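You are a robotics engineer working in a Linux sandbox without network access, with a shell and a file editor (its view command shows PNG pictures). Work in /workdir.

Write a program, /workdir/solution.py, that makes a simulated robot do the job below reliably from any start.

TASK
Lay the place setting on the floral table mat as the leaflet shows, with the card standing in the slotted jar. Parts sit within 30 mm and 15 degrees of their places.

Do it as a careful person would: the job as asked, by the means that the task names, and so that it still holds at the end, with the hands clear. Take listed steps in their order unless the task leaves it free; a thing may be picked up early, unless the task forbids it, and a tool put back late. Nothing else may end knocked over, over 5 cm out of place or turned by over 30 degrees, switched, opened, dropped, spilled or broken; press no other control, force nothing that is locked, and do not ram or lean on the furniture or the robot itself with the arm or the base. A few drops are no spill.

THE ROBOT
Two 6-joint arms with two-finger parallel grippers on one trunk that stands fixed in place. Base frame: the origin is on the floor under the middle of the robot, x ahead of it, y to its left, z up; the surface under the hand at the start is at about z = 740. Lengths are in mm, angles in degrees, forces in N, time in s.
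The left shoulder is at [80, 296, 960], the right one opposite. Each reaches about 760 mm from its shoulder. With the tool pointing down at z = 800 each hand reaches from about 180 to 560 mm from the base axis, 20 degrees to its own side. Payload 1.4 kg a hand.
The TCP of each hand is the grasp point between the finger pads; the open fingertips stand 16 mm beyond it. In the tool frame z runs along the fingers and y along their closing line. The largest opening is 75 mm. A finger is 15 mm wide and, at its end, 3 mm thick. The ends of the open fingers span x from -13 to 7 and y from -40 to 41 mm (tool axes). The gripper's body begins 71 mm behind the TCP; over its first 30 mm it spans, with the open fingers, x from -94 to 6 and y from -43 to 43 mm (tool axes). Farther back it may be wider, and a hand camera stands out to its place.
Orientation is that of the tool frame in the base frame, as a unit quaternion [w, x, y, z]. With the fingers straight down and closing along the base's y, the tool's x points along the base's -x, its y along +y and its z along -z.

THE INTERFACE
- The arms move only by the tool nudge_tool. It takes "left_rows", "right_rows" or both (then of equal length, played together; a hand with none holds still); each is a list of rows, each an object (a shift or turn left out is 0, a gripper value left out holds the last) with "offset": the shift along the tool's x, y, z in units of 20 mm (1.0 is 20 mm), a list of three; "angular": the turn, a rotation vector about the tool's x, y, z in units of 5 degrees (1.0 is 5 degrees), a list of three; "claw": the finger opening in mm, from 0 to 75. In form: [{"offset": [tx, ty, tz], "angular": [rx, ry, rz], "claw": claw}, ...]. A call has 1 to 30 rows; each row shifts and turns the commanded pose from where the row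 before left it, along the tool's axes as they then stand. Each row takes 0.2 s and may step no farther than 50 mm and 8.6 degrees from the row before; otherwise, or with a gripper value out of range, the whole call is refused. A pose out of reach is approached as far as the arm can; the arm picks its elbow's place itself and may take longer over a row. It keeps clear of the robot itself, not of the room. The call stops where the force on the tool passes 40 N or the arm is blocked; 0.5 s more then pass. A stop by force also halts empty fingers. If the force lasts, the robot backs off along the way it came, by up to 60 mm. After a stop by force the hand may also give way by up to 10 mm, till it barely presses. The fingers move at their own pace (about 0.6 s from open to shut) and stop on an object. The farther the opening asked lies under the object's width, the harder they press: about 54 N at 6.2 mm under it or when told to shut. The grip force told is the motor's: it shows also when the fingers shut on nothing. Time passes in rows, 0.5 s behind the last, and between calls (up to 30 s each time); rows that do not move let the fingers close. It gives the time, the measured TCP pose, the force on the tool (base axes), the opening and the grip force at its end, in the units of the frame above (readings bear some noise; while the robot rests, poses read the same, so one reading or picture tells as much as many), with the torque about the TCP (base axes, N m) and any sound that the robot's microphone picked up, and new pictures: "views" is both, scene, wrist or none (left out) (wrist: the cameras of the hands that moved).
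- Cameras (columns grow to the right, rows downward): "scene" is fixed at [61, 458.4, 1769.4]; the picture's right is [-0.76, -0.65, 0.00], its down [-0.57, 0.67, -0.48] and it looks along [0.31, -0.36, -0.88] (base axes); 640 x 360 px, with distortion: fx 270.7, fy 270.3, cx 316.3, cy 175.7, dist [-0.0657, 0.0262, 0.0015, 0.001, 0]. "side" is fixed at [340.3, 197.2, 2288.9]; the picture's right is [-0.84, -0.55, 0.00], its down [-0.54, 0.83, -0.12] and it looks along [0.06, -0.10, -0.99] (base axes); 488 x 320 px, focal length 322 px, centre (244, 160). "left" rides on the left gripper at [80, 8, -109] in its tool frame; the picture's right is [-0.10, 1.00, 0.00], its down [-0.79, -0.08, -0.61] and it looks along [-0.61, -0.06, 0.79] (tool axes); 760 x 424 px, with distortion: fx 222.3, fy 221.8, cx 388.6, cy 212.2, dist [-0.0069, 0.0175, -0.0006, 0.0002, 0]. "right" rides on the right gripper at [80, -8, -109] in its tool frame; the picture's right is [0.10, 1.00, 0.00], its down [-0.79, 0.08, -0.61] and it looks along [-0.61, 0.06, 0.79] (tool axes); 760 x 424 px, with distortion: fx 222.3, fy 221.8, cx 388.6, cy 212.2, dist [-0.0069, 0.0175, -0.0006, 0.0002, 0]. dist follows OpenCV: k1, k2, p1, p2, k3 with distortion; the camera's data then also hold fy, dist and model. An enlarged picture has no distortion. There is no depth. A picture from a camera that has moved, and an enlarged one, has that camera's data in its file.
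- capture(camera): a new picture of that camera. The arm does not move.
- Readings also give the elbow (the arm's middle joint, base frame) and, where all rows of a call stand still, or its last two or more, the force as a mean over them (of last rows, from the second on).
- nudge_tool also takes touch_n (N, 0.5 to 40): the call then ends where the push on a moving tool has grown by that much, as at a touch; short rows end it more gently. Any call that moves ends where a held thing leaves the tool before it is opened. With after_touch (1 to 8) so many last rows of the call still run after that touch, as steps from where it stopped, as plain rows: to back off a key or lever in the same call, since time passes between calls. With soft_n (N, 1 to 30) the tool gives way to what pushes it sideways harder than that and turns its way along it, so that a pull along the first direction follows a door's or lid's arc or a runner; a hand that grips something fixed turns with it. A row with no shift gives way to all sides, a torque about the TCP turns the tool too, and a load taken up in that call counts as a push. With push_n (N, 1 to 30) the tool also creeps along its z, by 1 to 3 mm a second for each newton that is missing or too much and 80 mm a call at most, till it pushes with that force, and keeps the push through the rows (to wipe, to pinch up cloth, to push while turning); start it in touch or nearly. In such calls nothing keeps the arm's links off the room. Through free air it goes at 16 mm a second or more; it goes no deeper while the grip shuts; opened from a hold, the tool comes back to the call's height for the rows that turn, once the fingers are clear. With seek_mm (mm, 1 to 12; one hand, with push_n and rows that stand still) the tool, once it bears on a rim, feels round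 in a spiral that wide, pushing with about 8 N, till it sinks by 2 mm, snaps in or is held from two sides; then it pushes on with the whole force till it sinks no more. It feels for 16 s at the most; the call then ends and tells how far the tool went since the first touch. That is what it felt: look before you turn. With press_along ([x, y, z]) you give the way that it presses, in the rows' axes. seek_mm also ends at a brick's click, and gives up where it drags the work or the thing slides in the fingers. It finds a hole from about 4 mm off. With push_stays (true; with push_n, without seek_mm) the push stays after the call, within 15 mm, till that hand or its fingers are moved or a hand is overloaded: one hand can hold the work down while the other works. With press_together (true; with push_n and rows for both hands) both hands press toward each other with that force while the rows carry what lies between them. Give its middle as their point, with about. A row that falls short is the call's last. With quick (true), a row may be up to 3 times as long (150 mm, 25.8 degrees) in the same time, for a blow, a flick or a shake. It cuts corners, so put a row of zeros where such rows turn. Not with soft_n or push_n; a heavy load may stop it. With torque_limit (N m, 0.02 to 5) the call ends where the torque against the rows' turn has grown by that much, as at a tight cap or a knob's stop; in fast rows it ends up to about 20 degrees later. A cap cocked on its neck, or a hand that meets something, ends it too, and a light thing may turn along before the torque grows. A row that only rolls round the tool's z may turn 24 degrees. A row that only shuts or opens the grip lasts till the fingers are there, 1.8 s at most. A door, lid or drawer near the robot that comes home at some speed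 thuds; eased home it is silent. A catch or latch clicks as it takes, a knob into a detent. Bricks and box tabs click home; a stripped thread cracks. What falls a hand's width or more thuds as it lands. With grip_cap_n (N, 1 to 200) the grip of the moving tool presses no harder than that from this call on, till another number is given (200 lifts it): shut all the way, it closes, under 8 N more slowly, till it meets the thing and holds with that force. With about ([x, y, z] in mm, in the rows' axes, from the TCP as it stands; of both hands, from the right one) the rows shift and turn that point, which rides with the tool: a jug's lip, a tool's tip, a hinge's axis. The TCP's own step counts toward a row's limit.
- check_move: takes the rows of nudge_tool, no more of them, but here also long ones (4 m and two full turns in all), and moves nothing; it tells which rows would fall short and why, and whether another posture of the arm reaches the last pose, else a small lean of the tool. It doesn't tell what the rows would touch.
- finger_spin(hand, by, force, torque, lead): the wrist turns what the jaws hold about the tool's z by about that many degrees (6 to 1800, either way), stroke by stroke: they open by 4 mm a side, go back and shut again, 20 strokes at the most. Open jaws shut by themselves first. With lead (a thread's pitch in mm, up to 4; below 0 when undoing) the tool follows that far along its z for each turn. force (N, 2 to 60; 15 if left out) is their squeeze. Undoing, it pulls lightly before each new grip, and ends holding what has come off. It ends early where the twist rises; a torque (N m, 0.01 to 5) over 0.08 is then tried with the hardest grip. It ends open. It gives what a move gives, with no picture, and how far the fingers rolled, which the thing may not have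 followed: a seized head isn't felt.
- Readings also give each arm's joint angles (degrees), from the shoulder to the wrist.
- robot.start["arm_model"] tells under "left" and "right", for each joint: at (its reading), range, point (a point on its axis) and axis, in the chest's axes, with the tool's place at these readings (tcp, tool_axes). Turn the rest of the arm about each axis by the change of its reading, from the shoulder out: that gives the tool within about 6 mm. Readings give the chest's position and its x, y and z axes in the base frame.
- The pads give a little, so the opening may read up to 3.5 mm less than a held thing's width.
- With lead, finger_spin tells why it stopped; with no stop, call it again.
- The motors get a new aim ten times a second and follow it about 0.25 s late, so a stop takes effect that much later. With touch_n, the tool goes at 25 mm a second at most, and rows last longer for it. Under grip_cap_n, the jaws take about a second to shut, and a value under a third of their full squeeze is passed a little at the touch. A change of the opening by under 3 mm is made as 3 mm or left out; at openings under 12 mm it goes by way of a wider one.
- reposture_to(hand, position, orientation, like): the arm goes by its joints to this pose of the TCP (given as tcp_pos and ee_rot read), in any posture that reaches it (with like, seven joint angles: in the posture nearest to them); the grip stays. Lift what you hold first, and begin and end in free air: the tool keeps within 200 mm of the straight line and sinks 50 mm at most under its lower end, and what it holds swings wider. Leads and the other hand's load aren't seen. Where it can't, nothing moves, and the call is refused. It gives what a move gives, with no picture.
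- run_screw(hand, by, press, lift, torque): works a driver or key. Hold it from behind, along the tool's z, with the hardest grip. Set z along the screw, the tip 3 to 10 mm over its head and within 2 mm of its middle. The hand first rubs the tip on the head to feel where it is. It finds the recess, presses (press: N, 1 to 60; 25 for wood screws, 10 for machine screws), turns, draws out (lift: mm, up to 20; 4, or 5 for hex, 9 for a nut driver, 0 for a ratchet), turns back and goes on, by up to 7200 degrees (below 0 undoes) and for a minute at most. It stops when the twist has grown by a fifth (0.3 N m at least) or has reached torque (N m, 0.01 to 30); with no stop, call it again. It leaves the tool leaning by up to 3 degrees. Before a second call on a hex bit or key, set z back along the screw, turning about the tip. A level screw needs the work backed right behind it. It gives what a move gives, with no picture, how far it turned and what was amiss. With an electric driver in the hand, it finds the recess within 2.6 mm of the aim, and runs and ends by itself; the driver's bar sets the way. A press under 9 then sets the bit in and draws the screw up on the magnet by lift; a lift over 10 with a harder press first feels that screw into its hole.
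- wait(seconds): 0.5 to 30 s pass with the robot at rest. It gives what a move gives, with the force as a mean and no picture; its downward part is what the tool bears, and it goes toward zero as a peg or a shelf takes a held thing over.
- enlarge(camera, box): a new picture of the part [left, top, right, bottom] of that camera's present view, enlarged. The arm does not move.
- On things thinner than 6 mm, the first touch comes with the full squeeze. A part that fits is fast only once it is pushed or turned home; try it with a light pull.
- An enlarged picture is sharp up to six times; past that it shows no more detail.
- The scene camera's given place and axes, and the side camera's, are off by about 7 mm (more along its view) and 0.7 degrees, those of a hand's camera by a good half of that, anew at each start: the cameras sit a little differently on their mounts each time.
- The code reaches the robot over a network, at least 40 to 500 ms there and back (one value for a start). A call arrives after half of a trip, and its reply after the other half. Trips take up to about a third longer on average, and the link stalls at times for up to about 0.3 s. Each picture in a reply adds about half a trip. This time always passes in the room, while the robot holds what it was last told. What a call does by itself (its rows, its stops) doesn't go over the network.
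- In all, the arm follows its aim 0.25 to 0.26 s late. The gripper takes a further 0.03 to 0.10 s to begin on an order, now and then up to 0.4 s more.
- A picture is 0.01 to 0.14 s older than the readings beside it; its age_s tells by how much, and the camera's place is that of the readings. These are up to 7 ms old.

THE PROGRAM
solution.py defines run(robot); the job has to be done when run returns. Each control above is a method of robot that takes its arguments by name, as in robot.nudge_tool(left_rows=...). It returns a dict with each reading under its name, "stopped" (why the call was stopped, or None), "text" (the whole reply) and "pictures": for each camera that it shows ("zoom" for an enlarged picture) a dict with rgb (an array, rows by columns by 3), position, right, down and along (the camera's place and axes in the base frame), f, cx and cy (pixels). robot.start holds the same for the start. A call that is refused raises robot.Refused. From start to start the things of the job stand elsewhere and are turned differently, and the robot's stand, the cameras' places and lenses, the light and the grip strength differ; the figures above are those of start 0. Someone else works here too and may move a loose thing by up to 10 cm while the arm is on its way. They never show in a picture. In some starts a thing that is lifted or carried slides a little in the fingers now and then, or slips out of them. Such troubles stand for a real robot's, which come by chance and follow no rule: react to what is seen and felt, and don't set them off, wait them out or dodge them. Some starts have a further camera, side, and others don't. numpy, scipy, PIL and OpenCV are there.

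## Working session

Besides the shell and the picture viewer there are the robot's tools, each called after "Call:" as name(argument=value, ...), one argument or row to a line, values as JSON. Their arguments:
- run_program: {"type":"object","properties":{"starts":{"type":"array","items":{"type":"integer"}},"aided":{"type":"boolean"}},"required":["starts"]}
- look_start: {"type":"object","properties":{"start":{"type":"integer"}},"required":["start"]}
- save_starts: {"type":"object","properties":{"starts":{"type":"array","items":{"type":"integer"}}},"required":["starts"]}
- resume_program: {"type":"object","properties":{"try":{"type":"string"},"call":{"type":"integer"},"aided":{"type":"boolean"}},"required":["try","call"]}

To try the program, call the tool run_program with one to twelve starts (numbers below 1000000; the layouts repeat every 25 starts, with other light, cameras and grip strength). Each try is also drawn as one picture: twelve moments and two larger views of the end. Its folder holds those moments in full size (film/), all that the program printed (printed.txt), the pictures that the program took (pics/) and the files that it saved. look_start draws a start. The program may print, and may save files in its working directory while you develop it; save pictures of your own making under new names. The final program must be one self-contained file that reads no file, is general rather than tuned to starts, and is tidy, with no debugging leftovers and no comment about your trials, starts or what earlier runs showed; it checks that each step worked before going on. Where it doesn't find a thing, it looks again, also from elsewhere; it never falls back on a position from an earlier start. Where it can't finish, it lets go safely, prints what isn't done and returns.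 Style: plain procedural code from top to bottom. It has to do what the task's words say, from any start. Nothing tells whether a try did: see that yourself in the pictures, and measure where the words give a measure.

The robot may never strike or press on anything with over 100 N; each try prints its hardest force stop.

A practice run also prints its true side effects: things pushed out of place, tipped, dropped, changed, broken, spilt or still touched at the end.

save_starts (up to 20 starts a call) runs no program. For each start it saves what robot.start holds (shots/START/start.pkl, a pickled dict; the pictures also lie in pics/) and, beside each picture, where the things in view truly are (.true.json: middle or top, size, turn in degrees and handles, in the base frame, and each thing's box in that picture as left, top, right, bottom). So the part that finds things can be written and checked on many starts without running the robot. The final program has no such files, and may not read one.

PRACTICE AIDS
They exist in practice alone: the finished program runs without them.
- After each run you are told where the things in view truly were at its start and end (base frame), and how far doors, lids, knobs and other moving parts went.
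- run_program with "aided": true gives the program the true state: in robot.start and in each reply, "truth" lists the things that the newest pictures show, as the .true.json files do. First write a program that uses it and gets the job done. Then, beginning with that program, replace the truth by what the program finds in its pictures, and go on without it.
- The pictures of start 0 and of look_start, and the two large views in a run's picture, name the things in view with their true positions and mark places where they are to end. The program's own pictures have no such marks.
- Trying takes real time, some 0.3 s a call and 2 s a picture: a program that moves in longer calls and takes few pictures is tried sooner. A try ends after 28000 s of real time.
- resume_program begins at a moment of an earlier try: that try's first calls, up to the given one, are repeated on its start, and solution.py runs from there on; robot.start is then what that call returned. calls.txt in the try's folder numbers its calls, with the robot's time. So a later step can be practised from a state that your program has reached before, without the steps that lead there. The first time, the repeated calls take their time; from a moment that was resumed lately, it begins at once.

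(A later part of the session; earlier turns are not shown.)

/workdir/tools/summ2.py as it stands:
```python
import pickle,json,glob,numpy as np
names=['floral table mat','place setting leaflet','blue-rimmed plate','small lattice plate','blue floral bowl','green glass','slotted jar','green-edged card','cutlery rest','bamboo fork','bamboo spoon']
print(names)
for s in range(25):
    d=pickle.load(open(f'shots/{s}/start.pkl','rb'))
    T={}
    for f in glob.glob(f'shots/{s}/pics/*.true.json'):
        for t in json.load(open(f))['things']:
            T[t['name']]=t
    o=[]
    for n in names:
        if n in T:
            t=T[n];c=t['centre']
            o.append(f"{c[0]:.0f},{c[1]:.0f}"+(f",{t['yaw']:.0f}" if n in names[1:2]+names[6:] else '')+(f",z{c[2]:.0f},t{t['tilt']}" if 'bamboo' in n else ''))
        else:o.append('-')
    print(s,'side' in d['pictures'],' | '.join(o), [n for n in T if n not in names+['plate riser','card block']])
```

```bash
cd /workdir; cat src/80_clear.py src/85_start.py src/90_task.py; cat build.sh tools/devhook.py tools/main_full.py tools/sub.py tools/offline.py; cat /tmp/m1.py
```

```text
# ---------------------------------------------------------------- making room

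AWKWARD, PUSH_OPENING = 80.0, 12.0


def set_aside(name, poses):
    """Move a part that is in the way to one of these poses. False if there is no such move."""
    move = plan_move(name, poses, apart(poses, S.things[name]) / 30, 1) if len(poses) else None
    if move:
        carry_out(move)
        locate(name)
    return move is not None


def plan_push(start, goal):
    """How the fingertips push the block along its length, so that its card goes from one pose to another; or None."""
    yaw, lean, tilt = grid((-15, 0, 15), np.arange(-45, 46, 5), (0, 15, 30, 45)).T
    fingers = turn(2, yaw) @ turn(0, lean) @ turn(1, 180 - tilt) @ turn(2, 180)
    x, y, z = np.moveaxis(apply(fingers, fingertips(PUSH_OPENING)), -1, 0)
    heading = turn(2, 90 * np.sign((inv(start) @ goal)[1, 3]))
    come, touch = (heading @ shift(-gap - x.max(-1), -y.mean(-1), -4 - z.min(-1)) @ fingers for gap in (62, 50))
    cost, present = np.tile(np.abs(yaw) + np.abs(lean) / 4 + tilt / 8, (len(HANDS), 1)), dict(S.things)
    for pose, tools in ((start, come), (goal, touch)):
        believe("card", pose)
        cost += [stance_cost(hand, "card", pose @ tools) for hand in HANDS]
    S.things = present
    side, i = np.unravel_index(cost.argmin(), cost.shape)
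    if np.isinf(cost.min()):
        return None
    return SimpleNamespace(name="card", hand=HANDS[side], cost=cost.min(), goal=goal, come=come[i], take=start @ come[i],
                           leave=goal @ touch[i])


def push_block(move):
    hand = move.hand
    if come_to(move):
        if glide(hand, move.take, 8, trim=S.trim[hand], opening=PUSH_OPENING):
            glide(hand, move.leave, 3, trim=S.trim[hand])
        believe("card", move.goal)
        glide(hand, backed("card", move.goal @ move.come), 7, trim=S.trim[hand])
    locate("card")


def push_block_aside(name):
    """Push the block along a free way, and one by which it can go back, if that makes a part much easier to take."""
    present, card = dict(S.things), S.things["card"]
    best, least = None, take_costs(name, grasps(name)).min() - 25
    for along in np.outer((35, 45, 60, 75, 90, 110), (1, -1)).ravel():
        goal = card @ shift(0, along, 0)
        blocks = shift(0, 0, -7) @ between(card, goal, 10)
        gaps = room_distance(apply(blocks, surface_points("block")), all_but("card", "block", "table")).min(-1)
        if gaps.min() > min(gaps[0] - 2, 5) and plan_push(goal, card) and (move := plan_push(card, goal)):
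            believe("card", goal)
            cost = take_costs(name, grasps(name)).min() + abs(along) / 5
            S.things = dict(present)
            if cost < least:
                best, least = move, cost
    if best:
        S.card_home = card if S.card_home is None else S.card_home
        push_block(best)
    return best is not None


def return_block():
    """Push the block back to where it stood, if it was pushed aside."""
    for _ in range(4 * (S.card_home is not None)):
        locate("card")
        card = S.things["card"]
        along = (inv(card) @ S.card_home)[1, 3]
        moves = (plan_push(card, card @ shift(0, share * along, 0)) for share in (1, 0.8, 0.6))
        if abs(along) < 25 or not (move := next(filter(None, moves), None)):
            break
        push_block(move)
    if S.card_home is not None and apart(S.things["card"], S.card_home) > 45:
        print("the card's block is not back where it stood")
    S.card_home = None


def make_room(name, waiting, cost):
    """Shift a waiting thing that keeps the hand from a much better move of a part. False if there is none."""
    if "card" in waiting and apart(S.things["card"], S.things[name]) < 300:
        locate("card")
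        if push_block_aside(name):
            return True
    present, loose = S.things, [other for other in waiting if other != "card"]
    S.things = {other: pose for other, pose in present.items() if other not in loose}
    move = plan_move(name, *final_poses(name)) if loose else None
    S.things = present
    if move is None or move.cost > cost - 30:
        return False
    tools = np.array([move.take, move.leave])
    joints = joints_for(move.hand, np.concatenate([tools, backed(name, tools), shift(0, 0, LIFT) @ tools]))
    centres, radii = arm_balls(move.hand, joints, OPENINGS[name])
    centres, radii = centres.reshape(-1, 3), np.tile(radii, len(joints))
    other = min(loose, key=lambda other: room_distance(centres, [other], radii).min())
    locate(other)
    poses = spare_poses(other)
    return set_aside(other, poses[(distance_to(other, apply(inv(poses), centres)) - radii).min(-1) > 15])


def wake(robot):
    S.robot, S.reading, S.working, S.load, S.card_home = robot, robot.start, None, None, None
    S.random, S.wood, S.doubted = np.random.default_rng(0), {}, {}
    S.error = {hand: ERROR_MEAN.copy() for hand in HANDS}
    S.aim = {hand: read_joints(hand) for hand in HANDS}
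    S.command, S.trim, S.slack = dict(S.aim), dict.fromkeys(HANDS, 0.0), dict.fromkeys(HANDS, np.zeros(6))
    S.lens = {hand: robot.start["pictures"][hand] for hand in HANDS}
    S.mount = {hand: inv(foot(hand) @ chain(S.aim[hand])[-1]) @ given_pose(S.lens[hand]) for hand in HANDS}
    S.library = {hand: posture_library(hand) for hand in HANDS}
    S.things = {"trunk": np.eye(4), "mat": shift(390, 0, MAT_TOP), "unseen": shift(350, 0, TABLE),
                "walls": shift(350, -115, TABLE)}
    for hand in HANDS:
        park(hand)


def calibrate_arms():
    views = [view for hand in HANDS for view in calibrate(hand)]
    for softness in (30, 6, 2):
        fit_arms(views, softness)
    S.things["table"] = S.things["walls"] = S.things["unseen"] = shift(0, 0, TABLE - MAT_TOP) @ S.things["mat"]
    return views


# ---------------------------------------------------------------- the job

def is_laid(name):
    pose, place = S.things[name], place_of(name)
    turned = wrap(yaw_of(pose) - yaw_of(place), 360 if name in CUTLERY else 180) if name in TURNS else 0
    return apart(pose, place) < 21 and abs(turned) < 9 and abs((pose - place)[2, 3]) < 8


def lay(name):
    """Bring a part to its place, in as many moves as it takes."""
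    if name == "card":
        return_block()
    steps = 3
    for _ in range(10):
        locate(name)
        if apart(S.things[name], place_of(name)) < 120:
            check_mat()
        if is_laid(name):
            return
        for beneath in STANDS.get(name, ()):
            if beneath in PLACES and not is_laid(beneath):
                raise Unfinished(f"the {name} has to wait for the {beneath}")
        waiting = [other for other in PLACES if other != name and not is_laid(other)]
        blocking = in_the_way(name, place_of(name), waiting, 8) if name != "card" else []
        if blocking:
            locate(blocking[0])
            if not set_aside(blocking[0], spare_poses(blocking[0])):
                raise Unfinished(f"the {blocking[0]} is in the way of the {name} and cannot be moved")
            continue
        move = plan_move(name, *final_poses(name), steps)
        if (move is None or move.cost > AWKWARD) and make_room(name, waiting, move.cost if move else np.inf):
            continue
        if move is None:
            raise Unfinished(f"the arms find no way to move the {name}")
        carry_out(move)
        steps = 3 if move.last else max(steps - 1, 2)
    raise Unfinished(f"the {name} does not come to lie in its place")


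def out_of_place():
    """The parts that a new look does not show in their places. A card that stands in its place vouches for the jar."""
    views, missing = mat_views(), []
    for name in list(PLACES)[::-1]:
        if name == "jar" and "card" not in missing:
            continue
        found = fit(name, S.things[name], views, 4)
        plain = name != "card" and found.score > SURE and apart(found.pose, S.things[name]) < 8
        if not (is_laid(name) and (plain or confirm(name) and is_laid(name))):
            missing.insert(0, name)
    return missing


def run(robot):
    missing = list(PLACES)
    wake(robot)
    try:
        calibrate_arms()
        survey()
        for _ in range(3):
            for name in missing:
                try:
                    lay(name)
                except Unfinished as reason:
                    print(reason)
            missing = out_of_place()
            if not missing:
                break
    except Unfinished as reason:
        print(reason)
    for hand in HANDS:
        park(hand)
    print("Not done: " + ", ".join(missing) if missing else "The place setting is laid.")
#!/bin/bash
# build.sh [dev main]: join the sources into solution.py, optionally with the development harness
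cd /workdir
cat src/*.py > solution.py
if [ -n "$1" ]; then
python3 - >> solution.py <<'PY'
import glob, json, os
c = {}
for f in sorted(glob.glob('runs/*/calib.json'), key=os.path.getmtime): c.update(json.load(open(f)))
print("CACHE =", c)
PY
cat tools/devhook.py "$@" >> solution.py; fi
python3 -c "import ast;ast.parse(open('solution.py').read())"
# ================================================================ development harness
import pickle, time, traceback
np.set_printoptions(suppress=True, linewidth=200, precision=1)
_LOG = open("log.txt", "w")
def log(*a): print(*a, file=_LOG, flush=True)
TRUE_NAMES = {"blue-rimmed plate": "big plate", "small lattice plate": "small plate", "blue floral bowl": "bowl", "bamboo fork": "fork",
    "bamboo spoon": "spoon", "green glass": "glass", "slotted jar": "jar", "green-edged card": "card", "floral table mat": "mat",
    "card block": "block", "cutlery rest": "rest", "place setting leaflet": "leaflet"}
TRUTH = {}
VIEWS = []
def note_truth(r):
    for t in r.get("truth", []) or []:
        n = TRUE_NAMES.get(t["name"]) or (("big riser" if t["size"][0] > 120 else "small riser") if t["name"] == "plate riser" else t["name"])
        TRUTH[n] = t
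def truth_pose(n, t=None):
    t = t or TRUTH[n]; c = t["centre"]
    if n == "mat": return standing(c[0], c[1], MAT_TOP, t["yaw"] + 90)
    P = standing(c[0], c[1], c[2] - t["size"][2] / 2, t["yaw"] + 90)
    if n == "leaflet": P = P @ shift(-96.5, 0, 0)
    if n in ("fork", "spoon") and t["tilt"]:
        P = standing(c[0], c[1], c[2], t["yaw"] + 90) @ turn(1, -t["tilt"]) @ shift(0, 0, -6.5)
    return P
def gauge(): return S.things["mat"] @ inv(truth_pose("mat"))
def truth_here(n): return gauge() @ truth_pose(n)
class Spy:
    def __init__(s, robot): s.r = robot; s.start = robot.start; s.Refused = robot.Refused; s.n = 0; note_truth(robot.start)
    def __getattr__(s, name):
        def call(**k):
            r = getattr(s.r, name)(**k); s.n += 1; note_truth(r)
            if name == "nudge_tool":
                h = "left" if "left_rows" in k else "right"
                extra = [l for l in r["text"].split("\n") if not l.startswith(("clock", "left_", "right_", "chest", "left joints", "right joints", "stops so far", "hardest press", "stopped in"))]
                old = S.reading; S.reading = r; q = read_joints(h); S.reading = old
                T = true_tool(h, q); miss = T[:3, 3] - true_tool(h, S.aim[h])[:3, 3]
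                log(f"#{s.n} t{r['clock']:.0f} {h[0]} n{len(k[h + '_rows'])}", T[:3, 3], "miss", miss, "q", q.round(0), "F", r[h + "_force"], "op", r[h + "_opening"], r[h + "_grip_force"],
                    {a: b for a, b in k.items() if "rows" not in a} or "", r["stopped"] or "", extra or "")
            elif name != "check_move": log(f"#{s.n} {name}", k)
            return r
        return call
_take_view = take_view
def take_view(*a, **k):
    v = _take_view(*a, **k); v.call = S.robot.n
    light = SimpleNamespace(hand=v.hand, lens={k: x for k, x in v.lens.items() if k not in ("rgb", "truth")}, joints=v.joints, shape=v.free.shape, free=np.packbits(v.free))
    VIEWS.append(dict(view=light, truth=dict(TRUTH), things=dict(S.things), call=S.robot.n, tag=getattr(S, "tag", None)))
    return v
def dump():
    out = []
    for d in VIEWS:
        v = d["view"]
        out.append(dict(d, view=dict(vars(v), pose=true_camera(v.hand, v.joints))))
    pickle.dump(dict(views=out, error=S.error, mount=S.mount, things=S.things, truth=TRUTH, wood=S.wood, gauge=getattr(S, 'gauge', None)), open("views.pkl", "wb"))

def start_key(robot):
    p = robot.start["pictures"]["left"]
    return f"{p['f']:.1f}_{p['cx']:.1f}_{p['cy']:.1f}_{robot.start['left_tcp_pos'][0]:.0f}_{robot.start['right_tcp_pos'][1]:.0f}"
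def dev_start(robot, cached=True):
    spy = Spy(robot); wake(spy); key = start_key(robot)
    if cached and key in CACHE:
        c = CACHE[key]; S.error = {h: np.array(c[h]) for h in HANDS}; S.things["mat"] = np.array(c["mat"])
        S.things["table"] = S.things["walls"] = S.things["unseen"] = shift(0, 0, TABLE - MAT_TOP) @ S.things["mat"]
    else:
        t = time.process_time(); views = calibrate_arms()
        log("calibration", time.process_time() - t, [np.median(np.abs(line_misses(v.pose, S.things["mat"], *v.line))).round(2).item() for v in views])
        for h in HANDS: log(h, S.error[h].round(2))
        import json; json.dump({key: dict(left=S.error["left"].tolist(), right=S.error["right"].tolist(), mat=S.things["mat"].tolist())}, open("calib.json", "w"))
    S.gauge = S.things["mat"] @ inv(truth_pose("mat")); log("gauge", to_vector(S.gauge))
    VIEWS.clear()
def gauge(): return S.gauge
def things_from_truth():
    S.things.pop("unseen", None)
    for n in TRUTH:
        if n != "mat": S.things[n] = truth_here(n)
    m = S.things["mat"]
    if "leaflet" not in S.things: S.things["leaflet"] = m @ shift(230, 0, -5)
    for p, r in (("big plate", "big riser"), ("small plate", "small riser")): S.things.setdefault(r, shift(0, 0, -30) @ S.things[p])
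    S.things.setdefault("block", shift(0, 0, -7) @ S.things["card"])
def peek(name, cam="side", note=""):
    TRUTH.pop(name, None) if name != "mat" else None
    for c in (cam, "scene", S.working):
        try: S.robot.capture(camera=c)
        except Exception as e: continue
        if name in TRUTH: break
    t = TRUTH.get(name)
    log("   PEEK", note, name, t and (t["centre"], "yaw", t["yaw"], "tilt", t["tilt"], t["foot_top_z"]))
def describe(m):
    q = joints_for(m.hand, np.array([m.take, m.leave]))
    mis = to_vector(inv(m.hold) @ m.come)[3:]
    return f"{m.name:11s} {m.hand[0]} c{m.cost:4.0f} {'last' if m.last else 'via ' + str(to_vector(m.goal)[[0,1,5]].round())} q{q[0].round().astype(int)}->{q[1].round().astype(int)} mis{norm(mis):.0f} at{m.hold[:3,3].round()}"
def guarded(main):
    def run(robot):
        try: main(robot)
        except Exception: log(traceback.format_exc()); print(traceback.format_exc()[-600:])
        dump()
    return run

def versus(name, pose):
    if name not in TRUTH or not hasattr(S, "gauge"): return to_vector(pose)[[0, 1, 2, 5]]
    T = truth_here(name); d = (pose - T)[:3, 3]
    return f"{to_vector(pose)[[0, 1, 2, 5]].round().astype(int)} err{d.round().astype(int)}" + (f" yaw{wrap(yaw_of(pose) - yaw_of(T), 360 if name in CUTLERY else 180):.0f}" if name in TURNS else "") + (f" tilt{TRUTH[name]['tilt']}" if TRUTH[name]["tilt"] else "")
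def watch():
    g = globals()
    def wrap_(fname, after, tag=None):
        f = g[fname]
        def w(*a, **k):
            old = getattr(S, "tag", None)
            if tag: S.tag = tag(*a)
            t = time.process_time()
            try: r = f(*a, **k)
            finally: S.tag = old
            text = after(r, *a)
            if text is not None: log(f"{fname} @{S.robot.n}", text, f"({time.process_time() - t:.0f}s)")
            return r
        g[fname] = w
    wrap_("sweep", lambda r, *a: None, lambda *a: "sweep")
    wrap_("look_at", lambda r, *a: None if r else "NO VIEW", lambda h, n, e: n)
    wrap_("search", lambda r, n, v, *a: f"{n} v{len(v)} " + (f"{r[0].score:.2f} seen{r[0].seen:.1f} {versus(n, r[0].pose)} next{[round(float(f.score), 2) for f in r[1:]]}" if r else "NONE"))
    wrap_("glance", lambda r, n, p, *a: f"{n} " + (f"{r.score:.2f} seen{r.seen:.1f} moved{(r.pose - p)[:2, 3].round()} {versus(n, r.pose)}" if r else "none"), lambda n, *a: "glance " + n)
    wrap_("plan_move", lambda r, n, *a: describe(r) + f" out{r.draw_out:.0f}" if r else n + " NONE")
    for f in ("come_to", "carry", "set_down"): wrap_(f, lambda r, *a: None if r else "FAILED")
    wrap_("take", lambda r, m: f"{m.name} {r} width {opening_now(m.hand)}")
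    wrap_("slot_card", lambda r, m: r, lambda m: "slot")
    wrap_("push_block", lambda r, m: f"{m.hand} c{m.cost:.0f} goal {to_vector(m.goal)[[0, 1, 5]].round()} dir {m.come[:3, 2].round(1)}")
    wrap_("make_room", lambda r, n, *a: f"{n} {r}")
    wrap_("set_aside", lambda r, n, *a: f"{n} {r}")
    wrap_("out_of_place", lambda r: r)
    wrap_("lay", lambda r, n: f"{n} DONE off {to_vector(inv(place_of(n)) @ S.things[n])[[0, 1, 2, 5]].round()}")
_run, _wake, _calibrate_arms = run, wake, calibrate_arms
@guarded
def run(robot):
    global wake, calibrate_arms
    dev_start(robot); watch()
    wake = calibrate_arms = lambda *a: None
    _run(robot)
    log("cpu", time.process_time())
def sub(f,a,b):
    f='/workdir/src/'+[x for x in __import__('os').listdir('/workdir/src') if x.startswith(f)][0]
    s=open(f).read(); assert s.count(a)==1,(f,a,s.count(a)); open(f,'w').write(s.replace(a,b))
"""Offline: load the sources and a layout's truth."""
import glob, json, pickle, sys, time, os
os.chdir('/workdir')
src = "".join(open(f).read() for f in sorted(glob.glob('src/*.py')))
open('view/lib.py','w').write(src)
exec(compile(src, 'view/lib.py', 'exec'))
hook = open('tools/devhook.py').read().replace('open("log.txt", "w")', 'sys.stdout')
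exec(hook)
def layout_truth(s):
    TRUTH.clear()
    for f in glob.glob(f'shots/{s}/pics/*.true.json'):
        note_truth({"truth": json.load(open(f))['things']})
    for f in glob.glob(f'runs/*_start{s}/views.pkl'):
        for n, t in pickle.load(open(f, 'rb'))['truth'].items(): TRUTH.setdefault(n, t) if n in ('leaflet', 'rest') else None
    return dict(TRUTH)
def load_layout(s):
    layout_truth(s)
    S.error = {h: ERROR_MEAN.copy() for h in HANDS}
    S.aim = {h: parked(h) for h in HANDS}; S.load = None
    S.things = {n: truth_pose(n) for n in TRUTH}
    m = S.things["mat"]
    S.things["trunk"] = np.eye(4); S.things["table"] = S.things["walls"] = shift(0, 0, -5) @ m
    if "leaflet" not in S.things: S.things["leaflet"] = m @ shift(230, 0, -5)
    for p, r in (("big plate", "big riser"), ("small plate", "small riser")): S.things[r] = shift(0, 0, -30) @ S.things[p]
    if "block" not in S.things: S.things["block"] = shift(0, 0, -7) @ S.things["card"]
def last_run():
    return sorted(glob.glob('runs/*'), key=os.path.getmtime)[-1]
def load_views(d):
    """Views of a try, with their pictures."""
    D = pickle.load(open(d + '/views.pkl', 'rb')); out = []
    files = {}
    for f in sorted(glob.glob(d + '/pics/*.json')):
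        if 'true' in f: continue
        j = json.load(open(f)); files.setdefault((tuple(np.round(j['position'], 1)), round(j['f'], 1), round(j['cx'], 1), round(j['cy'], 1)), []).append(f[:-5] + '.png')
    for e in D['views']:
        v = SimpleNamespace(**e['view']); l = v.lens
        fs = files[(tuple(np.round(l['position'], 1)), round(l['f'], 1), round(l['cx'], 1), round(l['cy'], 1))]
        v.file = fs.pop(0) if len(fs) > 1 else fs[0]
        l['rgb'] = cv2.imread(v.file)[..., ::-1]; v.rgb = l['rgb'].astype(np.float32)
        v.free = np.unpackbits(v.free)[:v.shape[0] * v.shape[1]].reshape(v.shape); v.truth = e['truth']; v.things = e['things']; v.tag = e['tag']; v.call = e['call']
        out.append(v)
    S.error, S.mount, S.things, S.load = D['error'], D['mount'], D['things'], None
    return out, D
def draw(im, v, p, c=(0, 255, 0), closed=True):
    p = np.array(p, float); q = np.roll(p, -1, 0)
    pts = np.vstack([np.linspace(a, b, 12) for a, b in list(zip(p, q))[:None if closed else -1]])
    cv2.polylines(im, [(project(v, pts) * 16).astype(np.int32)], False, c, 1, cv2.LINE_AA, 4)
def montage(ims, cols, size=None, out='view/a.png'):
    ims = [cv2.resize(i, size or ims[0].shape[1::-1], interpolation=cv2.INTER_AREA) for i in ims]
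    while len(ims) % cols: ims.append(np.zeros_like(ims[0]))
    cv2.imwrite(out, np.vstack([np.hstack(ims[i:i + cols]) for i in range(0, len(ims), cols)]))
def bgr(v): return np.ascontiguousarray(v.lens['rgb'][..., ::-1])
def top_map(x0=380, x1=920, y0=0, y1=560, k=1.1, extra=()):
    im = np.full((int((x1 - x0) * k), int((y1 - y0) * k), 3), 255, np.uint8)
    px = lambda p: np.c_[(y1 - p[:, 1]) * k, (x1 - p[:, 0]) * k].astype(np.int32)
    for i, n in enumerate(S.things):
        if n in ('trunk', 'walls', 'unseen'): continue
        h = cv2.convexHull(px(apply(S.things[n], surface_points(n))))
        c = [int(v) for v in np.random.default_rng(i).integers(0, 200, 3)]
        cv2.polylines(im, [h], True, c, 1, cv2.LINE_AA); cv2.putText(im, n, tuple(int(v) for v in h[:, 0].mean(0)), 0, 0.4, c)
    for pts in extra:
        for p in px(pts): cv2.circle(im, tuple(int(v) for v in p), 1, (0, 0, 255), -1)
    return im
exec(open('/workdir/tools/offline.py').read())
V,D=load_views(sys.argv[1])
sel=[v for v in V if v.tag in sys.argv[2].split(',')]
montage([bgr(v) for v in sel],int(sys.argv[3]),(int(sys.argv[4]),int(sys.argv[4])*424//760))
```

```bash
cd /workdir; grep -v '^#' runs/022_start70/log.txt | cut -c1-200 | head -120; python3 tools/summ2.py
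```

```text
calibration 31.785764991 [0.12, 0.28, 0.08, 0.15, 0.29, 0.18, 0.25, 0.16, 0.11, 0.22, 0.12, 0.19, 0.18, 0.22, 0.15, 0.52]
left [ 0.   0.3  0.3 -1.  -0.2  0.5 -4.3  1.3 -0.6  0.1 -1.3  0.  -1.1 -1.1  2.7  0.2  0.1  0.   0.   0.1  0.2  0.4]
right [-0.1  0.5  0.3  1.3 -1.2  1.4  4.3 -1.3  0.1 -0.1 -1.4 -0.   4.7 -2.2 -4.3  0.2 -0.4  0.   0.   0.   0.2  0.5]
gauge [-2.4  3.   0.   0.   0.  -0.1]
search @67 leaflet v10 0.86 seen1.0 [611  68 740  -1] err[ 1 -1  0] yaw-0 next[0.41] (4s)
search @67 big plate v10 0.87 seen1.0 [273 477 770   0] err[-2  0  0] next[] (2s)
search @67 small plate v10 0.77 seen0.8 [ 243 -299  770    0] err[ 2 -1  0] next[0.19] (3s)
search @67 bowl v10 0.79 seen1.0 [ 624 -251  740    0] err[ 1 -1  0] next[] (1s)
search @67 glass v10 0.68 seen1.0 [ 508 -453  740    0] err[-1 -1  0] next[] (1s)
search @67 rest v10 0.85 seen1.0 [536 540 740  13] err[-1  1  0] yaw-0 next[0.39] (2s)
search @67 jar v10 0.76 seen1.0 [513 361 740  26] err[-2 -1  0] yaw0 next[0.33] (3s)
search @67 card v10 0.71 seen1.0 [642 365 747 -18] err[3 0 0] yaw-1 next[0.3] (5s)
search @67 spoon v10 0.63 seen1.0 [584 594 746  86] err[ 0 -1  1] yaw1 tilt10 next[0.38] (8s)
search @72 spoon v2 0.81 seen1.0 [583 594 748  86] err[-2 -1  4] yaw1 tilt10 next[0.37] (4s)
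search @72 fork v10 0.47 seen1.0 [581 591 750  89] err[132 374   5] yaw-118 next[0.46] (7s)
search @76 fork v2 0.58 seen1.0 [584 594 749  88] err[134 377   5] yaw-119 next[0.36] (3s)
search @80 big plate v2 1.00 seen1.0 [276 477 770   0] err[ 0 -1  0] next[] (1s)
plan_move @80 big plate   r c  14 last q[ 62  82  53 -31 -15  75]->[ 14  54 114 -28 -65  29] mis0 at[  42. -116.   15.] out33 (1s)
glance @88 big plate 0.99 seen0.9 moved[-2.  0.] [274 477 770   0] err[-2  0  0] (0s)
take @90 big plate True width 4.0 (0s)
search @101 big plate v2 0.98 seen1.0 [336  51 745   0] err[-1  0  0] next[] (1s)
glance @102 mat 0.85 seen0.5 moved[-0.  0.] [363  52 745   0] err[0 0 0] yaw-0 (0s)
lay @102 big plate DONE off [-8. -2.  0.  0.] (6s)
search @106 small plate v2 0.79 seen0.8 [ 241 -299  770    0] err[0 0 0] next[] (1s)
plan_move @106 small plate l c   4 last q[-51  64  83 -17  52 -57]->[ -2  44 122  11  62  -5] mis0 at[32. 88. 14.] out40 (1s)
glance @109 small plate 0.78 seen0.6 moved[-1.  0.] [ 241 -299  770    0] err[-1  0  0] (0s)
take @111 small plate True width 3.7 (0s)
search @121 small plate v2 0.51 seen1.0 [335  52 749  20] err[1 1 0] next[] (1s)
glance @122 mat 0.62 seen0.4 moved[ 0. -3.] [364  50 745   0] err[ 0 -3  0] yaw0 (0s)
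lay @122 small plate DONE off [-8. -0.  0. 20.] (6s)
search @127 bowl v2 0.77 seen1.0 [ 624 -248  740    0] err[1 1 0] next[] (0s)
plan_move @127 bowl        r c   2 last q[-3 50 78 35 -6 66]->[ 37  36  99  33 -13  37] mis0 at[-58. -21.  58.] out0 (5s)
glance @129 bowl 0.82 seen0.9 moved[ 1. -3.] [ 625 -252  740    0] err[ 2 -2  0] (0s)
take @132 bowl True width 6.5 (0s)
search @142 bowl v2 0.53 seen1.0 [344  51 753  70] err[0 0 0] next[] (1s)
glance @143 mat 0.80 seen0.5 moved[-0.  1.] [364  53 745   0] err[0 1 0] yaw0 (0s)
lay @143 bowl DONE off [ 1. -1.  0. 70.] (10s)
search @148 spoon v2 0.84 seen1.0 [584 592 748  87] err[-1 -3  3] yaw2 tilt10 next[0.39] (3s)
plan_move @148 spoon       l c 104 via [394. 502.  90.] q[ 16  77  41  36 -50 -35]->[ 10  48 100  37 -55 -73] mis15 at[-26.  -4.  18.] out0 (60s)
search @152 card v2 0.63 seen1.0 [639 364 747 -20] err[ 0 -1  0] yaw-3 next[0.24] (1s)
plan_move @152 spoon       l c 102 via [394. 502.  90.] q[ 16  77  41  36 -50 -35]->[ 10  48 100  37 -55 -73] mis15 at[-26.  -4.  18.] out0 (67s)
make_room @152 spoon False (74s)
glance @153 spoon none (0s)
take @156 spoon True width 11.5 (0s)
search @164 spoon v2 0.79 seen1.0 [390 506 744  88] err[-1 -1  5] yaw0 next[0.36] (3s)
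plan_move @164 spoon       l c   8 last q[ 37  40 105  28   4 -51]->[-54  61  63  49   7 -55] mis0 at[-10.   2.  18.] out0 (15s)
glance @166 spoon 0.87 seen0.9 moved[-1.  1.] [388 506 742  88] err[-2  0  3] yaw-0 (0s)
take @170 spoon True width 11.5 (0s)
search @179 spoon v2 0.75 seen1.0 [ 311 -128  746   -1] err[ 2 -3  2] yaw0 next[0.35] (4s)
glance @180 mat none (0s)
lay @180 spoon DONE off [-3. -1.  0. -1.] (166s)
search @185 fork v2 NONE (2s)
search @191 fork v3 NONE (2s)
search @211 fork v8 0.56 seen1.0 [ 311 -127  749   -3] err[-139 -344    5] yaw151 next[0.46] (6s)
search @215 fork v2 0.57 seen1.0 [ 307 -126  749   -2] err[-143 -344    5] yaw151 next[0.39] (4s)
plan_move @215 fork        l c  20 last q[-57  68  48  64   0 -55]->[-13  28 126  27   1 -14] mis0 at[-10.   0.  16.] out0 (6s)
glance @223 fork 0.53 seen1.0 moved[-1.  1.] [ 306 -125  748    0] err[-144 -343    3] yaw153 (1s)
take @227 fork True width 11.5 (0s)
search @236 fork v2 0.52 seen1.0 [321 233 745   1] err[-129   16    1] yaw154 next[0.38] (3s)
glance @237 mat 0.99 seen0.7 moved[ 0. -2.] [364  51 745   0] err[ 0 -2  0] yaw-0 (0s)
lay @237 fork DONE off [5. 0. 0. 1.] (34s)
search @242 glass v2 0.63 seen1.0 [ 510 -452  740    0] err[1 1 0] next[] (1s)
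plan_move @242 glass       r c   2 last q[-24  50  70  58   2  95]->[18 47 76 56  1 97] mis0 at[ 0.  0. 78.] out0 (18s)
glance @248 glass 0.66 seen1.0 moved[-2. -2.] [ 508 -453  740    0] err[-1  0  0] (0s)
take @251 glass True width 59.5 (0s)
search @260 glass v2 0.58 seen1.0 [ 484 -120  745   40] err[ 0 -1  0] next[] (1s)
glance @261 mat none (0s)
lay @261 glass DONE off [ 0. -2.  0. 40.] (23s)
search @266 jar v2 0.87 seen1.0 [513 361 740  26] err[-2 -1  0] yaw0 next[] (1s)
plan_move @266 jar         l c   1 last q[ 13  54  77  51   0 -94]->[ -5  49  84  48   0 -85] mis0 at[ 0.  0. 25.] out0 (3s)
glance @272 jar 0.89 seen1.0 moved[1. 1.] [515 361 740  28] err[0 0 0] yaw2 (0s)
take @275 jar True width 45.3 (0s)
search @283 jar v2 0.37 seen0.9 [468 176 745 -92] err[ -6 -15  -2] yaw6 tilt81 next[0.32] (1s)
search @285 jar v3 0.32 seen1.0 [468 175 745 -92] err[ -6 -15  -2] yaw6 tilt81 next[0.28] (2s)
search @287 jar v4 0.33 seen1.0 [467 186 745  -2] err[-8 -4 -2] yaw-84 tilt81 next[0.22] (3s)
search @293 jar v3 0.51 seen0.8 [622 160 740  18] err[147 -30  -6] yaw-64 tilt81 next[0.46] (1s)
search @297 jar v2 0.56 seen0.8 [623 158 740  14] err[148 -32  -6] yaw-68 tilt81 next[0.54] (1s)
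plan_move @297 jar NONE (0s)
search @301 card v2 0.72 seen1.0 [640 365 747 -18] err[1 0 0] yaw-1 next[0.21] (2s)
make_room @301 jar False (6s)
search @305 card v2 0.77 seen1.0 [643 365 747 -17] err[4 0 0] yaw-0 next[0.23] (2s)
search @312 mat v3 0.96 seen0.9 [365  51 745   0] err[ 1 -2  0] yaw-0 next[0.32] (1s)
search @316 spoon v2 NONE (2s)
out_of_place @316 ['spoon', 'jar', 'card'] (8s)
search @320 spoon v2 NONE (2s)
search @327 spoon v3 NONE (3s)
search @346 spoon v8 0.73 seen1.0 [320 232 742   0] err[-3 -1 -3] yaw-0 next[0.42] (6s)
search @351 spoon v2 0.78 seen1.0 [322 232 745  -1] err[-1  0  1] yaw-0 next[0.29] (2s)
plan_move @351 spoon       l c  21 last q[ -8  28 126  26   9  -8]->[-54  61  63  49   7 -55] mis0 at[-10.   2.  18.] out0 (4s)
glance @357 spoon 0.85 seen0.9 moved[4. 1.] [327 233 745   0] err[4 1 0] yaw0 (0s)
take @361 spoon True width 11.5 (0s)
search @370 spoon v2 0.79 seen1.0 [ 314 -129  740    0] err[ 3  1 -4] yaw1 next[0.33] (4s)
glance @371 mat none (0s)
lay @371 spoon DONE off [ 0. -1.  0.  1.] (32s)
search @375 jar v2 0.53 seen0.8 [624 157 740  19] err[149 -34  -6] yaw-62 tilt81 next[0.44] (1s)
plan_move @375 jar NONE (0s)
search @379 card v2 0.73 seen1.0 [642 366 747 -18] err[3 1 0] yaw-1 next[0.19] (1s)
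make_room @379 jar False (4s)
search @383 card v2 0.76 seen1.0 [638 366 747 -18] err[-1  1  0] yaw-1 next[0.22] (1s)
search @390 mat v3 0.94 seen0.9 [364  52 745   0] err[ 1 -1  0] yaw-0 next[0.21] (1s)
search @394 glass v2 0.51 seen1.0 [ 483 -119  745   40] err[-1 -1  0] next[] (1s)
search @398 fork v2 NONE (3s)
search @403 small plate v2 0.52 seen0.9 [333  50 749  20] err[-1 -1  0] next[0.22] (1s)
out_of_place @403 ['fork', 'jar', 'card'] (13s)
search @407 fork v2 NONE (3s)
search @414 fork v3 0.55 seen0.9 [ 456  219  745 -154] err[6 2 1] yaw-0 next[0.38] (4s)
search @418 fork v2 0.67 seen0.9 [ 450  215  737 -153] err[ 0 -2 -7] yaw0 next[0.46] (4s)
plan_move @418 fork        l c  22 via [444. 402. -90.] q[ -8  52  81  48   0 -36]->[ 22  47  92  42   0 -69] mis0 at[-10.   0.  16.] out0 (28s)
glance @421 fork 0.55 seen0.9 moved[-3.  1.] [ 447  217  745 -153] err[-3 -1  0] yaw0 (0s)
take @425 fork True width 11.5 (0s)
search @435 fork v2 0.73 seen1.0 [442 407 743 -90] err[-2  2  4] yaw1 next[0.46] (4s)
plan_move @435 fork        l c   5 last q[ 10  43 100  38   0 100]->[-13  28 126  27   1 -14] mis0 at[-10.   0.  16.] out0 (7s)
glance @438 fork 0.73 seen1.0 moved[ 3. -3.] [446 404 740 -91] err[ 1 -2  0] yaw0 (1s)
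take @442 fork True width 11.5 (0s)
search @451 fork v2 0.67 seen1.0 [310 230 744   0] err[ 0 -1  0] yaw0 next[0.42] (4s)
glance @452 mat 0.94 seen0.6 moved[ 0. -2.] [364  51 745   0] err[ 0 -2  0] yaw-0 (0s)
lay @452 fork DONE off [-6. -3.  0.  0.] (62s)
search @456 jar v2 0.43 seen0.8 [625 153 740  39] err[155 -17  -6] yaw-73 tilt120 next[0.35] (1s)
plan_move @456 jar NONE (0s)
search @460 card v2 0.68 seen1.0 [640 367 747 -17] err[1 1 0] yaw-0 next[0.24] (1s)
['floral table mat', 'place setting leaflet', 'blue-rimmed plate', 'small lattice plate', 'blue floral bowl', 'green glass', 'slotted jar', 'green-edged card', 'cutlery rest', 'bamboo fork', 'bamboo spoon']
0 True 366,-50 | - | 298,396 | 328,-393 | 601,-420 | 587,-566 | 513,240,-85 | 580,249,-88 | 533,417,-82 | 506,416,-172,z764,t0 | 702,287,-30,z746,t0 []
1 True 416,-50 | - | 329,330 | 289,-454 | 541,-349 | 708,-473 | 581,233,-110 | 687,182,-111 | 600,418,-88 | 784,195,-57,z746,t0 | 568,407,-8,z764,t2 []
2 True 366,0 | 698,16,-87 | 266,363 | 310,-322 | 588,-337 | 498,-540 | 485,354,-58 | 571,299,-97 | 549,498,-90 | 522,501,180,z764,t0 | 642,466,-175,z746,t0 []
3 True 416,-50 | - | 305,315 | 278,-356 | 653,-407 | 411,-550 | 538,280,-103 | 645,265,-55 | 530,443,-95 | 504,448,175,z764,t0 | 637,475,147,z746,t0 []
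4 True 366,-100 | 726,-93,-88 | 283,332 | 258,-454 | 493,-456 | 366,-649 | 675,191,176 | 539,226,-96 | 570,388,-90 | 543,390,180,z764,t0 | 691,404,-70,z749,t2 []
5 True 366,-50 | 721,-89,-89 | 328,353 | 257,-419 | 513,-355 | 692,-477 | 527,229,-111 | 607,208,-75 | 545,396,-90 | 518,399,180,z764,t0 | 655,314,170,z746,t0 []
6 True 366,50 | - | 298,384 | 298,-300 | 497,-302 | 349,-480 | 535,337,-109 | 658,340,-85 | 616,515,-74 | 589,510,-164,z764,t0 | 660,565,-173,z754,t4 []
7 True 366,0 | - | 292,428 | 241,-366 | 512,-352 | 640,-409 | 481,295,115 | 604,254,-110 | 549,456,-104 | 570,475,-176,z764,t2 | 687,341,-6,z746,t0 []
8 True 366,0 | 684,-19,-85 | 273,429 | 297,-358 | 586,-365 | 601,-563 | 527,277,-86 | 638,271,-116 | 556,506,-103 | 530,515,167,z764,t0 | 640,504,-26,z746,t0 []
9 True 366,-50 | - | 307,369 | 247,-366 | 520,-401 | 418,-568 | 525,226,-104 | 600,261,-86 | 532,430,-89 | 648,393,177,z746,t0 | 559,434,-179,z764,t0 []
10 True 366,0 | - | 298,426 | 302,-419 | 537,-352 | 552,-497 | 682,323,-124 | 554,316,-123 | - | 456,215,-100,z751,t0 | 601,576,-57,z760,t15 []
11 True 366,0 | - | 260,349 | 317,-333 | 587,-384 | 538,-524 | 441,301,-100 | 611,290,-115 | 493,509,-103 | 467,517,167,z764,t0 | 557,512,3,z757,t6 []
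12 True 366,0 | - | 252,439 | 249,-335 | 537,-330 | 610,-539 | 474,306,-62 | 605,303,-112 | 504,482,-103 | 509,216,-89,z751,t0 | 589,505,-34,z749,t3 []
13 True 366,-100 | 725,-100,-90 | 275,314 | 239,-468 | 529,-383 | 601,-571 | 538,187,-64 | 606,200,-90 | 551,345,-90 | 660,316,1,z746,t0 | 524,337,-17,z764,t3 []
14 True 366,50 | - | 318,407 | 289,-357 | 505,-322 | 624,-468 | 536,336,-82 | 621,344,-113 | 558,513,-92 | 676,529,6,z746,t0 | 532,549,-179,z764,t2 []
15 True 366,50 | - | 290,446 | 241,-302 | 569,-300 | 434,-395 | 514,353,-56 | 612,361,-82 | 566,518,-92 | 636,523,101,z750,t2 | 511,256,90,z751,t0 []
16 True 366,-50 | 698,-50,-81 | 286,332 | 289,-397 | 527,-450 | 465,-600 | 619,511,-129 | 614,244,-88 | 516,378,-92 | 482,346,-15,z764,t2 | 700,288,-171,z746,t0 []
17 True 366,0 | 721,-68,-92 | 277,394 | 254,-368 | 494,-313 | 493,-451 | 540,316,-176 | 710,232,-103 | 539,450,-91 | 512,453,179,z764,t0 | 566,453,179,z764,t0 []
18 True 366,-100 | 675,-91,-86 | 325,352 | 271,-479 | 535,-430 | 474,-619 | 741,327,118 | 571,217,-94 | 561,378,-93 | 534,382,177,z764,t0 | 588,380,177,z764,t0 []
19 True 366,0 | - | 281,351 | 243,-392 | 516,-313 | 460,-505 | 523,286,-69 | 657,286,-93 | 571,461,-109 | 517,492,-18,z746,t0 | 672,408,-93,z749,t3 []
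20 True 366,50 | - | 277,475 | 244,-301 | 626,-252 | 512,-455 | 517,359,-64 | 641,363,-107 | 539,537,-77 | 452,215,117,z751,t0 | 586,592,-5,z751,t10 []
21 True 366,50 | - | 327,490 | 275,-320 | 543,-291 | 550,-490 | 588,121,169 | 630,339,-94 | 556,501,-84 | 695,501,-66,z749,t2 | 333,266,81,z751,t0 []
22 True 416,-50 | - | 301,375 | 291,-425 | 576,-366 | 636,-517 | 578,230,-74 | 675,308,-122 | 542,371,-94 | 782,326,-61,z746,t0 | 569,373,176,z764,t0 []
23 True 416,-100 | 722,-101,-87 | 302,308 | 318,-443 | 593,-451 | 729,-523 | 500,271,-100 | 725,185,-99 | 633,358,-82 | 706,396,97,z750,t2 | 458,85,-116,z751,t0 []
24 True 416,-50 | - | 301,342 | 325,-451 | 553,-415 | 621,-581 | 486,225,-86 | 695,220,-69 | - | 512,119,-93,z751,t0 | 715,383,-85,z749,t2 []
```

```bash
cd /workdir; awk '/^search @266/,/^search @283/' runs/022_start70/log.txt | cut -c1-260; ls runs/022_start70 runs/022_start70/film; cat runs/022_start70/printed.txt
```

```text
search @266 jar v2 0.87 seen1.0 [513 361 740  26] err[-2 -1  0] yaw0 next[] (1s)
plan_move @266 jar         l c   1 last q[ 13  54  77  51   0 -94]->[ -5  49  84  48   0 -85] mis0 at[ 0.  0. 25.] out0 (3s)
#267 t948 l n9 [512.2 361.4 809.5] miss [-1.2  0.8 -0.5] q [ 13.  50.  73.  59.  -0. -94.] F [-1.0, 0.3, -0.5] op 70.4 0.0   
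#268 t949 l n2 [514.7 362.  808.4] miss [ 1.3  1.4 -1.6] q [ 13.  50.  73.  58.   0. -94.] F [3.4, 0.9, -0.5] op 70.4 0.2   
#269 t950 l n2 [513.9 359.  808.3] miss [ 0.5 -1.6 -1.7] q [ 13.  49.  74.  58.   0. -94.] F [-0.8, 0.5, -0.4] op 70.4 0.2   
#270 t952 l n2 [512.6 361.1 811.3] miss [-0.8  0.5  1.3] q [ 13.  49.  74.  58.  -0. -94.] F [1.2, 0.8, -0.5] op 70.4 0.2   
#271 t953 l n2 [511.8 360.1 810.9] miss [-1.5 -0.5  1. ] q [ 13.  49.  74.  58.   0. -94.] F [-0.9, 0.3, 0.9] op 70.4 0.0   
#272 enlarge {'camera': 'left', 'box': [226, 79, 528, 247]}
glance @272 jar 0.89 seen1.0 moved[1. 1.] [515 361 740  28] err[0 0 0] yaw2 (0s)
#273 t955 l n1 [515.  359.9 813. ] miss [ 0.3 -1.3  3. ] q [ 13.  49.  73.  59.   0. -95.] F [-1.2, -0.4, 0.4] op 70.4 0.0   
#274 t957 l n6 [513.8 360.9 766.5] miss [-0.9 -0.3  1.5] q [ 13.  53.  77.  51.   0. -95.] F [-0.5, 0.4, -0.5] op 70.4 0.0   
#275 t959 l n1 [513.8 360.7 765. ] miss [-0.9 -0.5  0. ] q [ 13.  54.  77.  51.   0. -95.] F [1.1, 1.0, 0.1] op 45.3 54.7   
take @275 jar True width 45.3 (0s)
#276 t964 l n18 [482.6 223.8 794.3] miss [-1.2  1.5 -0.7] q [ -4.  47.  83.  52.   1. -85.] F [0.9, -0.5, -1.0] op 45.3 54.6   
#277 t966 l n7 [483.3 222.3 781.1] miss [-0.5  0.  11.1] q [ -5.  48.  84.  49.   1. -85.] F [-2.4, 1.4, 6.0] op 45.3 55.0   
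#278 t968 l n1 [483.6 223.3 782.1] miss [-0.3  1.  12. ] q [ -4.  48.  84.  49.   1. -85.] F [0.4, 0.0, 0.7] op 70.4 0.0   
#279 t970 l n7 [482.9 220.4 813.5] miss [-0.9 -1.9 -1.6] q [ -5.  45.  81.  56.   1. -85.] F [-0.5, -0.2, 0.2] op 70.4 0.1   
#280 t974 l n11 [579.7 261.  876.2] miss [-0.1 -2.  -0.9] q [  3.  39.  84.  35.   8. -99.] F [-0.4, 0.1, 0.0] op 70.4 0.1   
#281 enlarge {'camera': 'left', 'box': [453, 53, 760, 224]}
#282 t978 l n10 [476.1 259.  894.3] miss [0.9 1.4 0.5] q [  7.  19. 112.  21.  20. -59.] F [1.2, 0.6, 1.0] op 70.4 0.1   
#283 enlarge {'camera': 'left', 'box': [293, 2, 602, 174]}
search @283 jar v2 0.37 seen0.9 [468 176 745 -92] err[ -6 -15  -2] yaw6 tilt81 next[0.32] (1s)
runs/022_start70:
calib.json
calls.txt
film
film.png
log.txt
pics
printed.txt
solution.py
views.pkl

runs/022_start70/film:
00_0s.png
01_50s.png
02_100s.png
03_137s.png
04_218s.png
05_349s.png
06_491s.png
07_724s.png
08_1000s.png
09_1181s.png
10_1383s.png
11_1576s.png
the arms find no way to move the jar
the card has to wait for the jar
the arms find no way to move the jar
the card has to wait for the jar
the arms find no way to move the jar
the card has to wait for the jar
Not done: jar, card
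```

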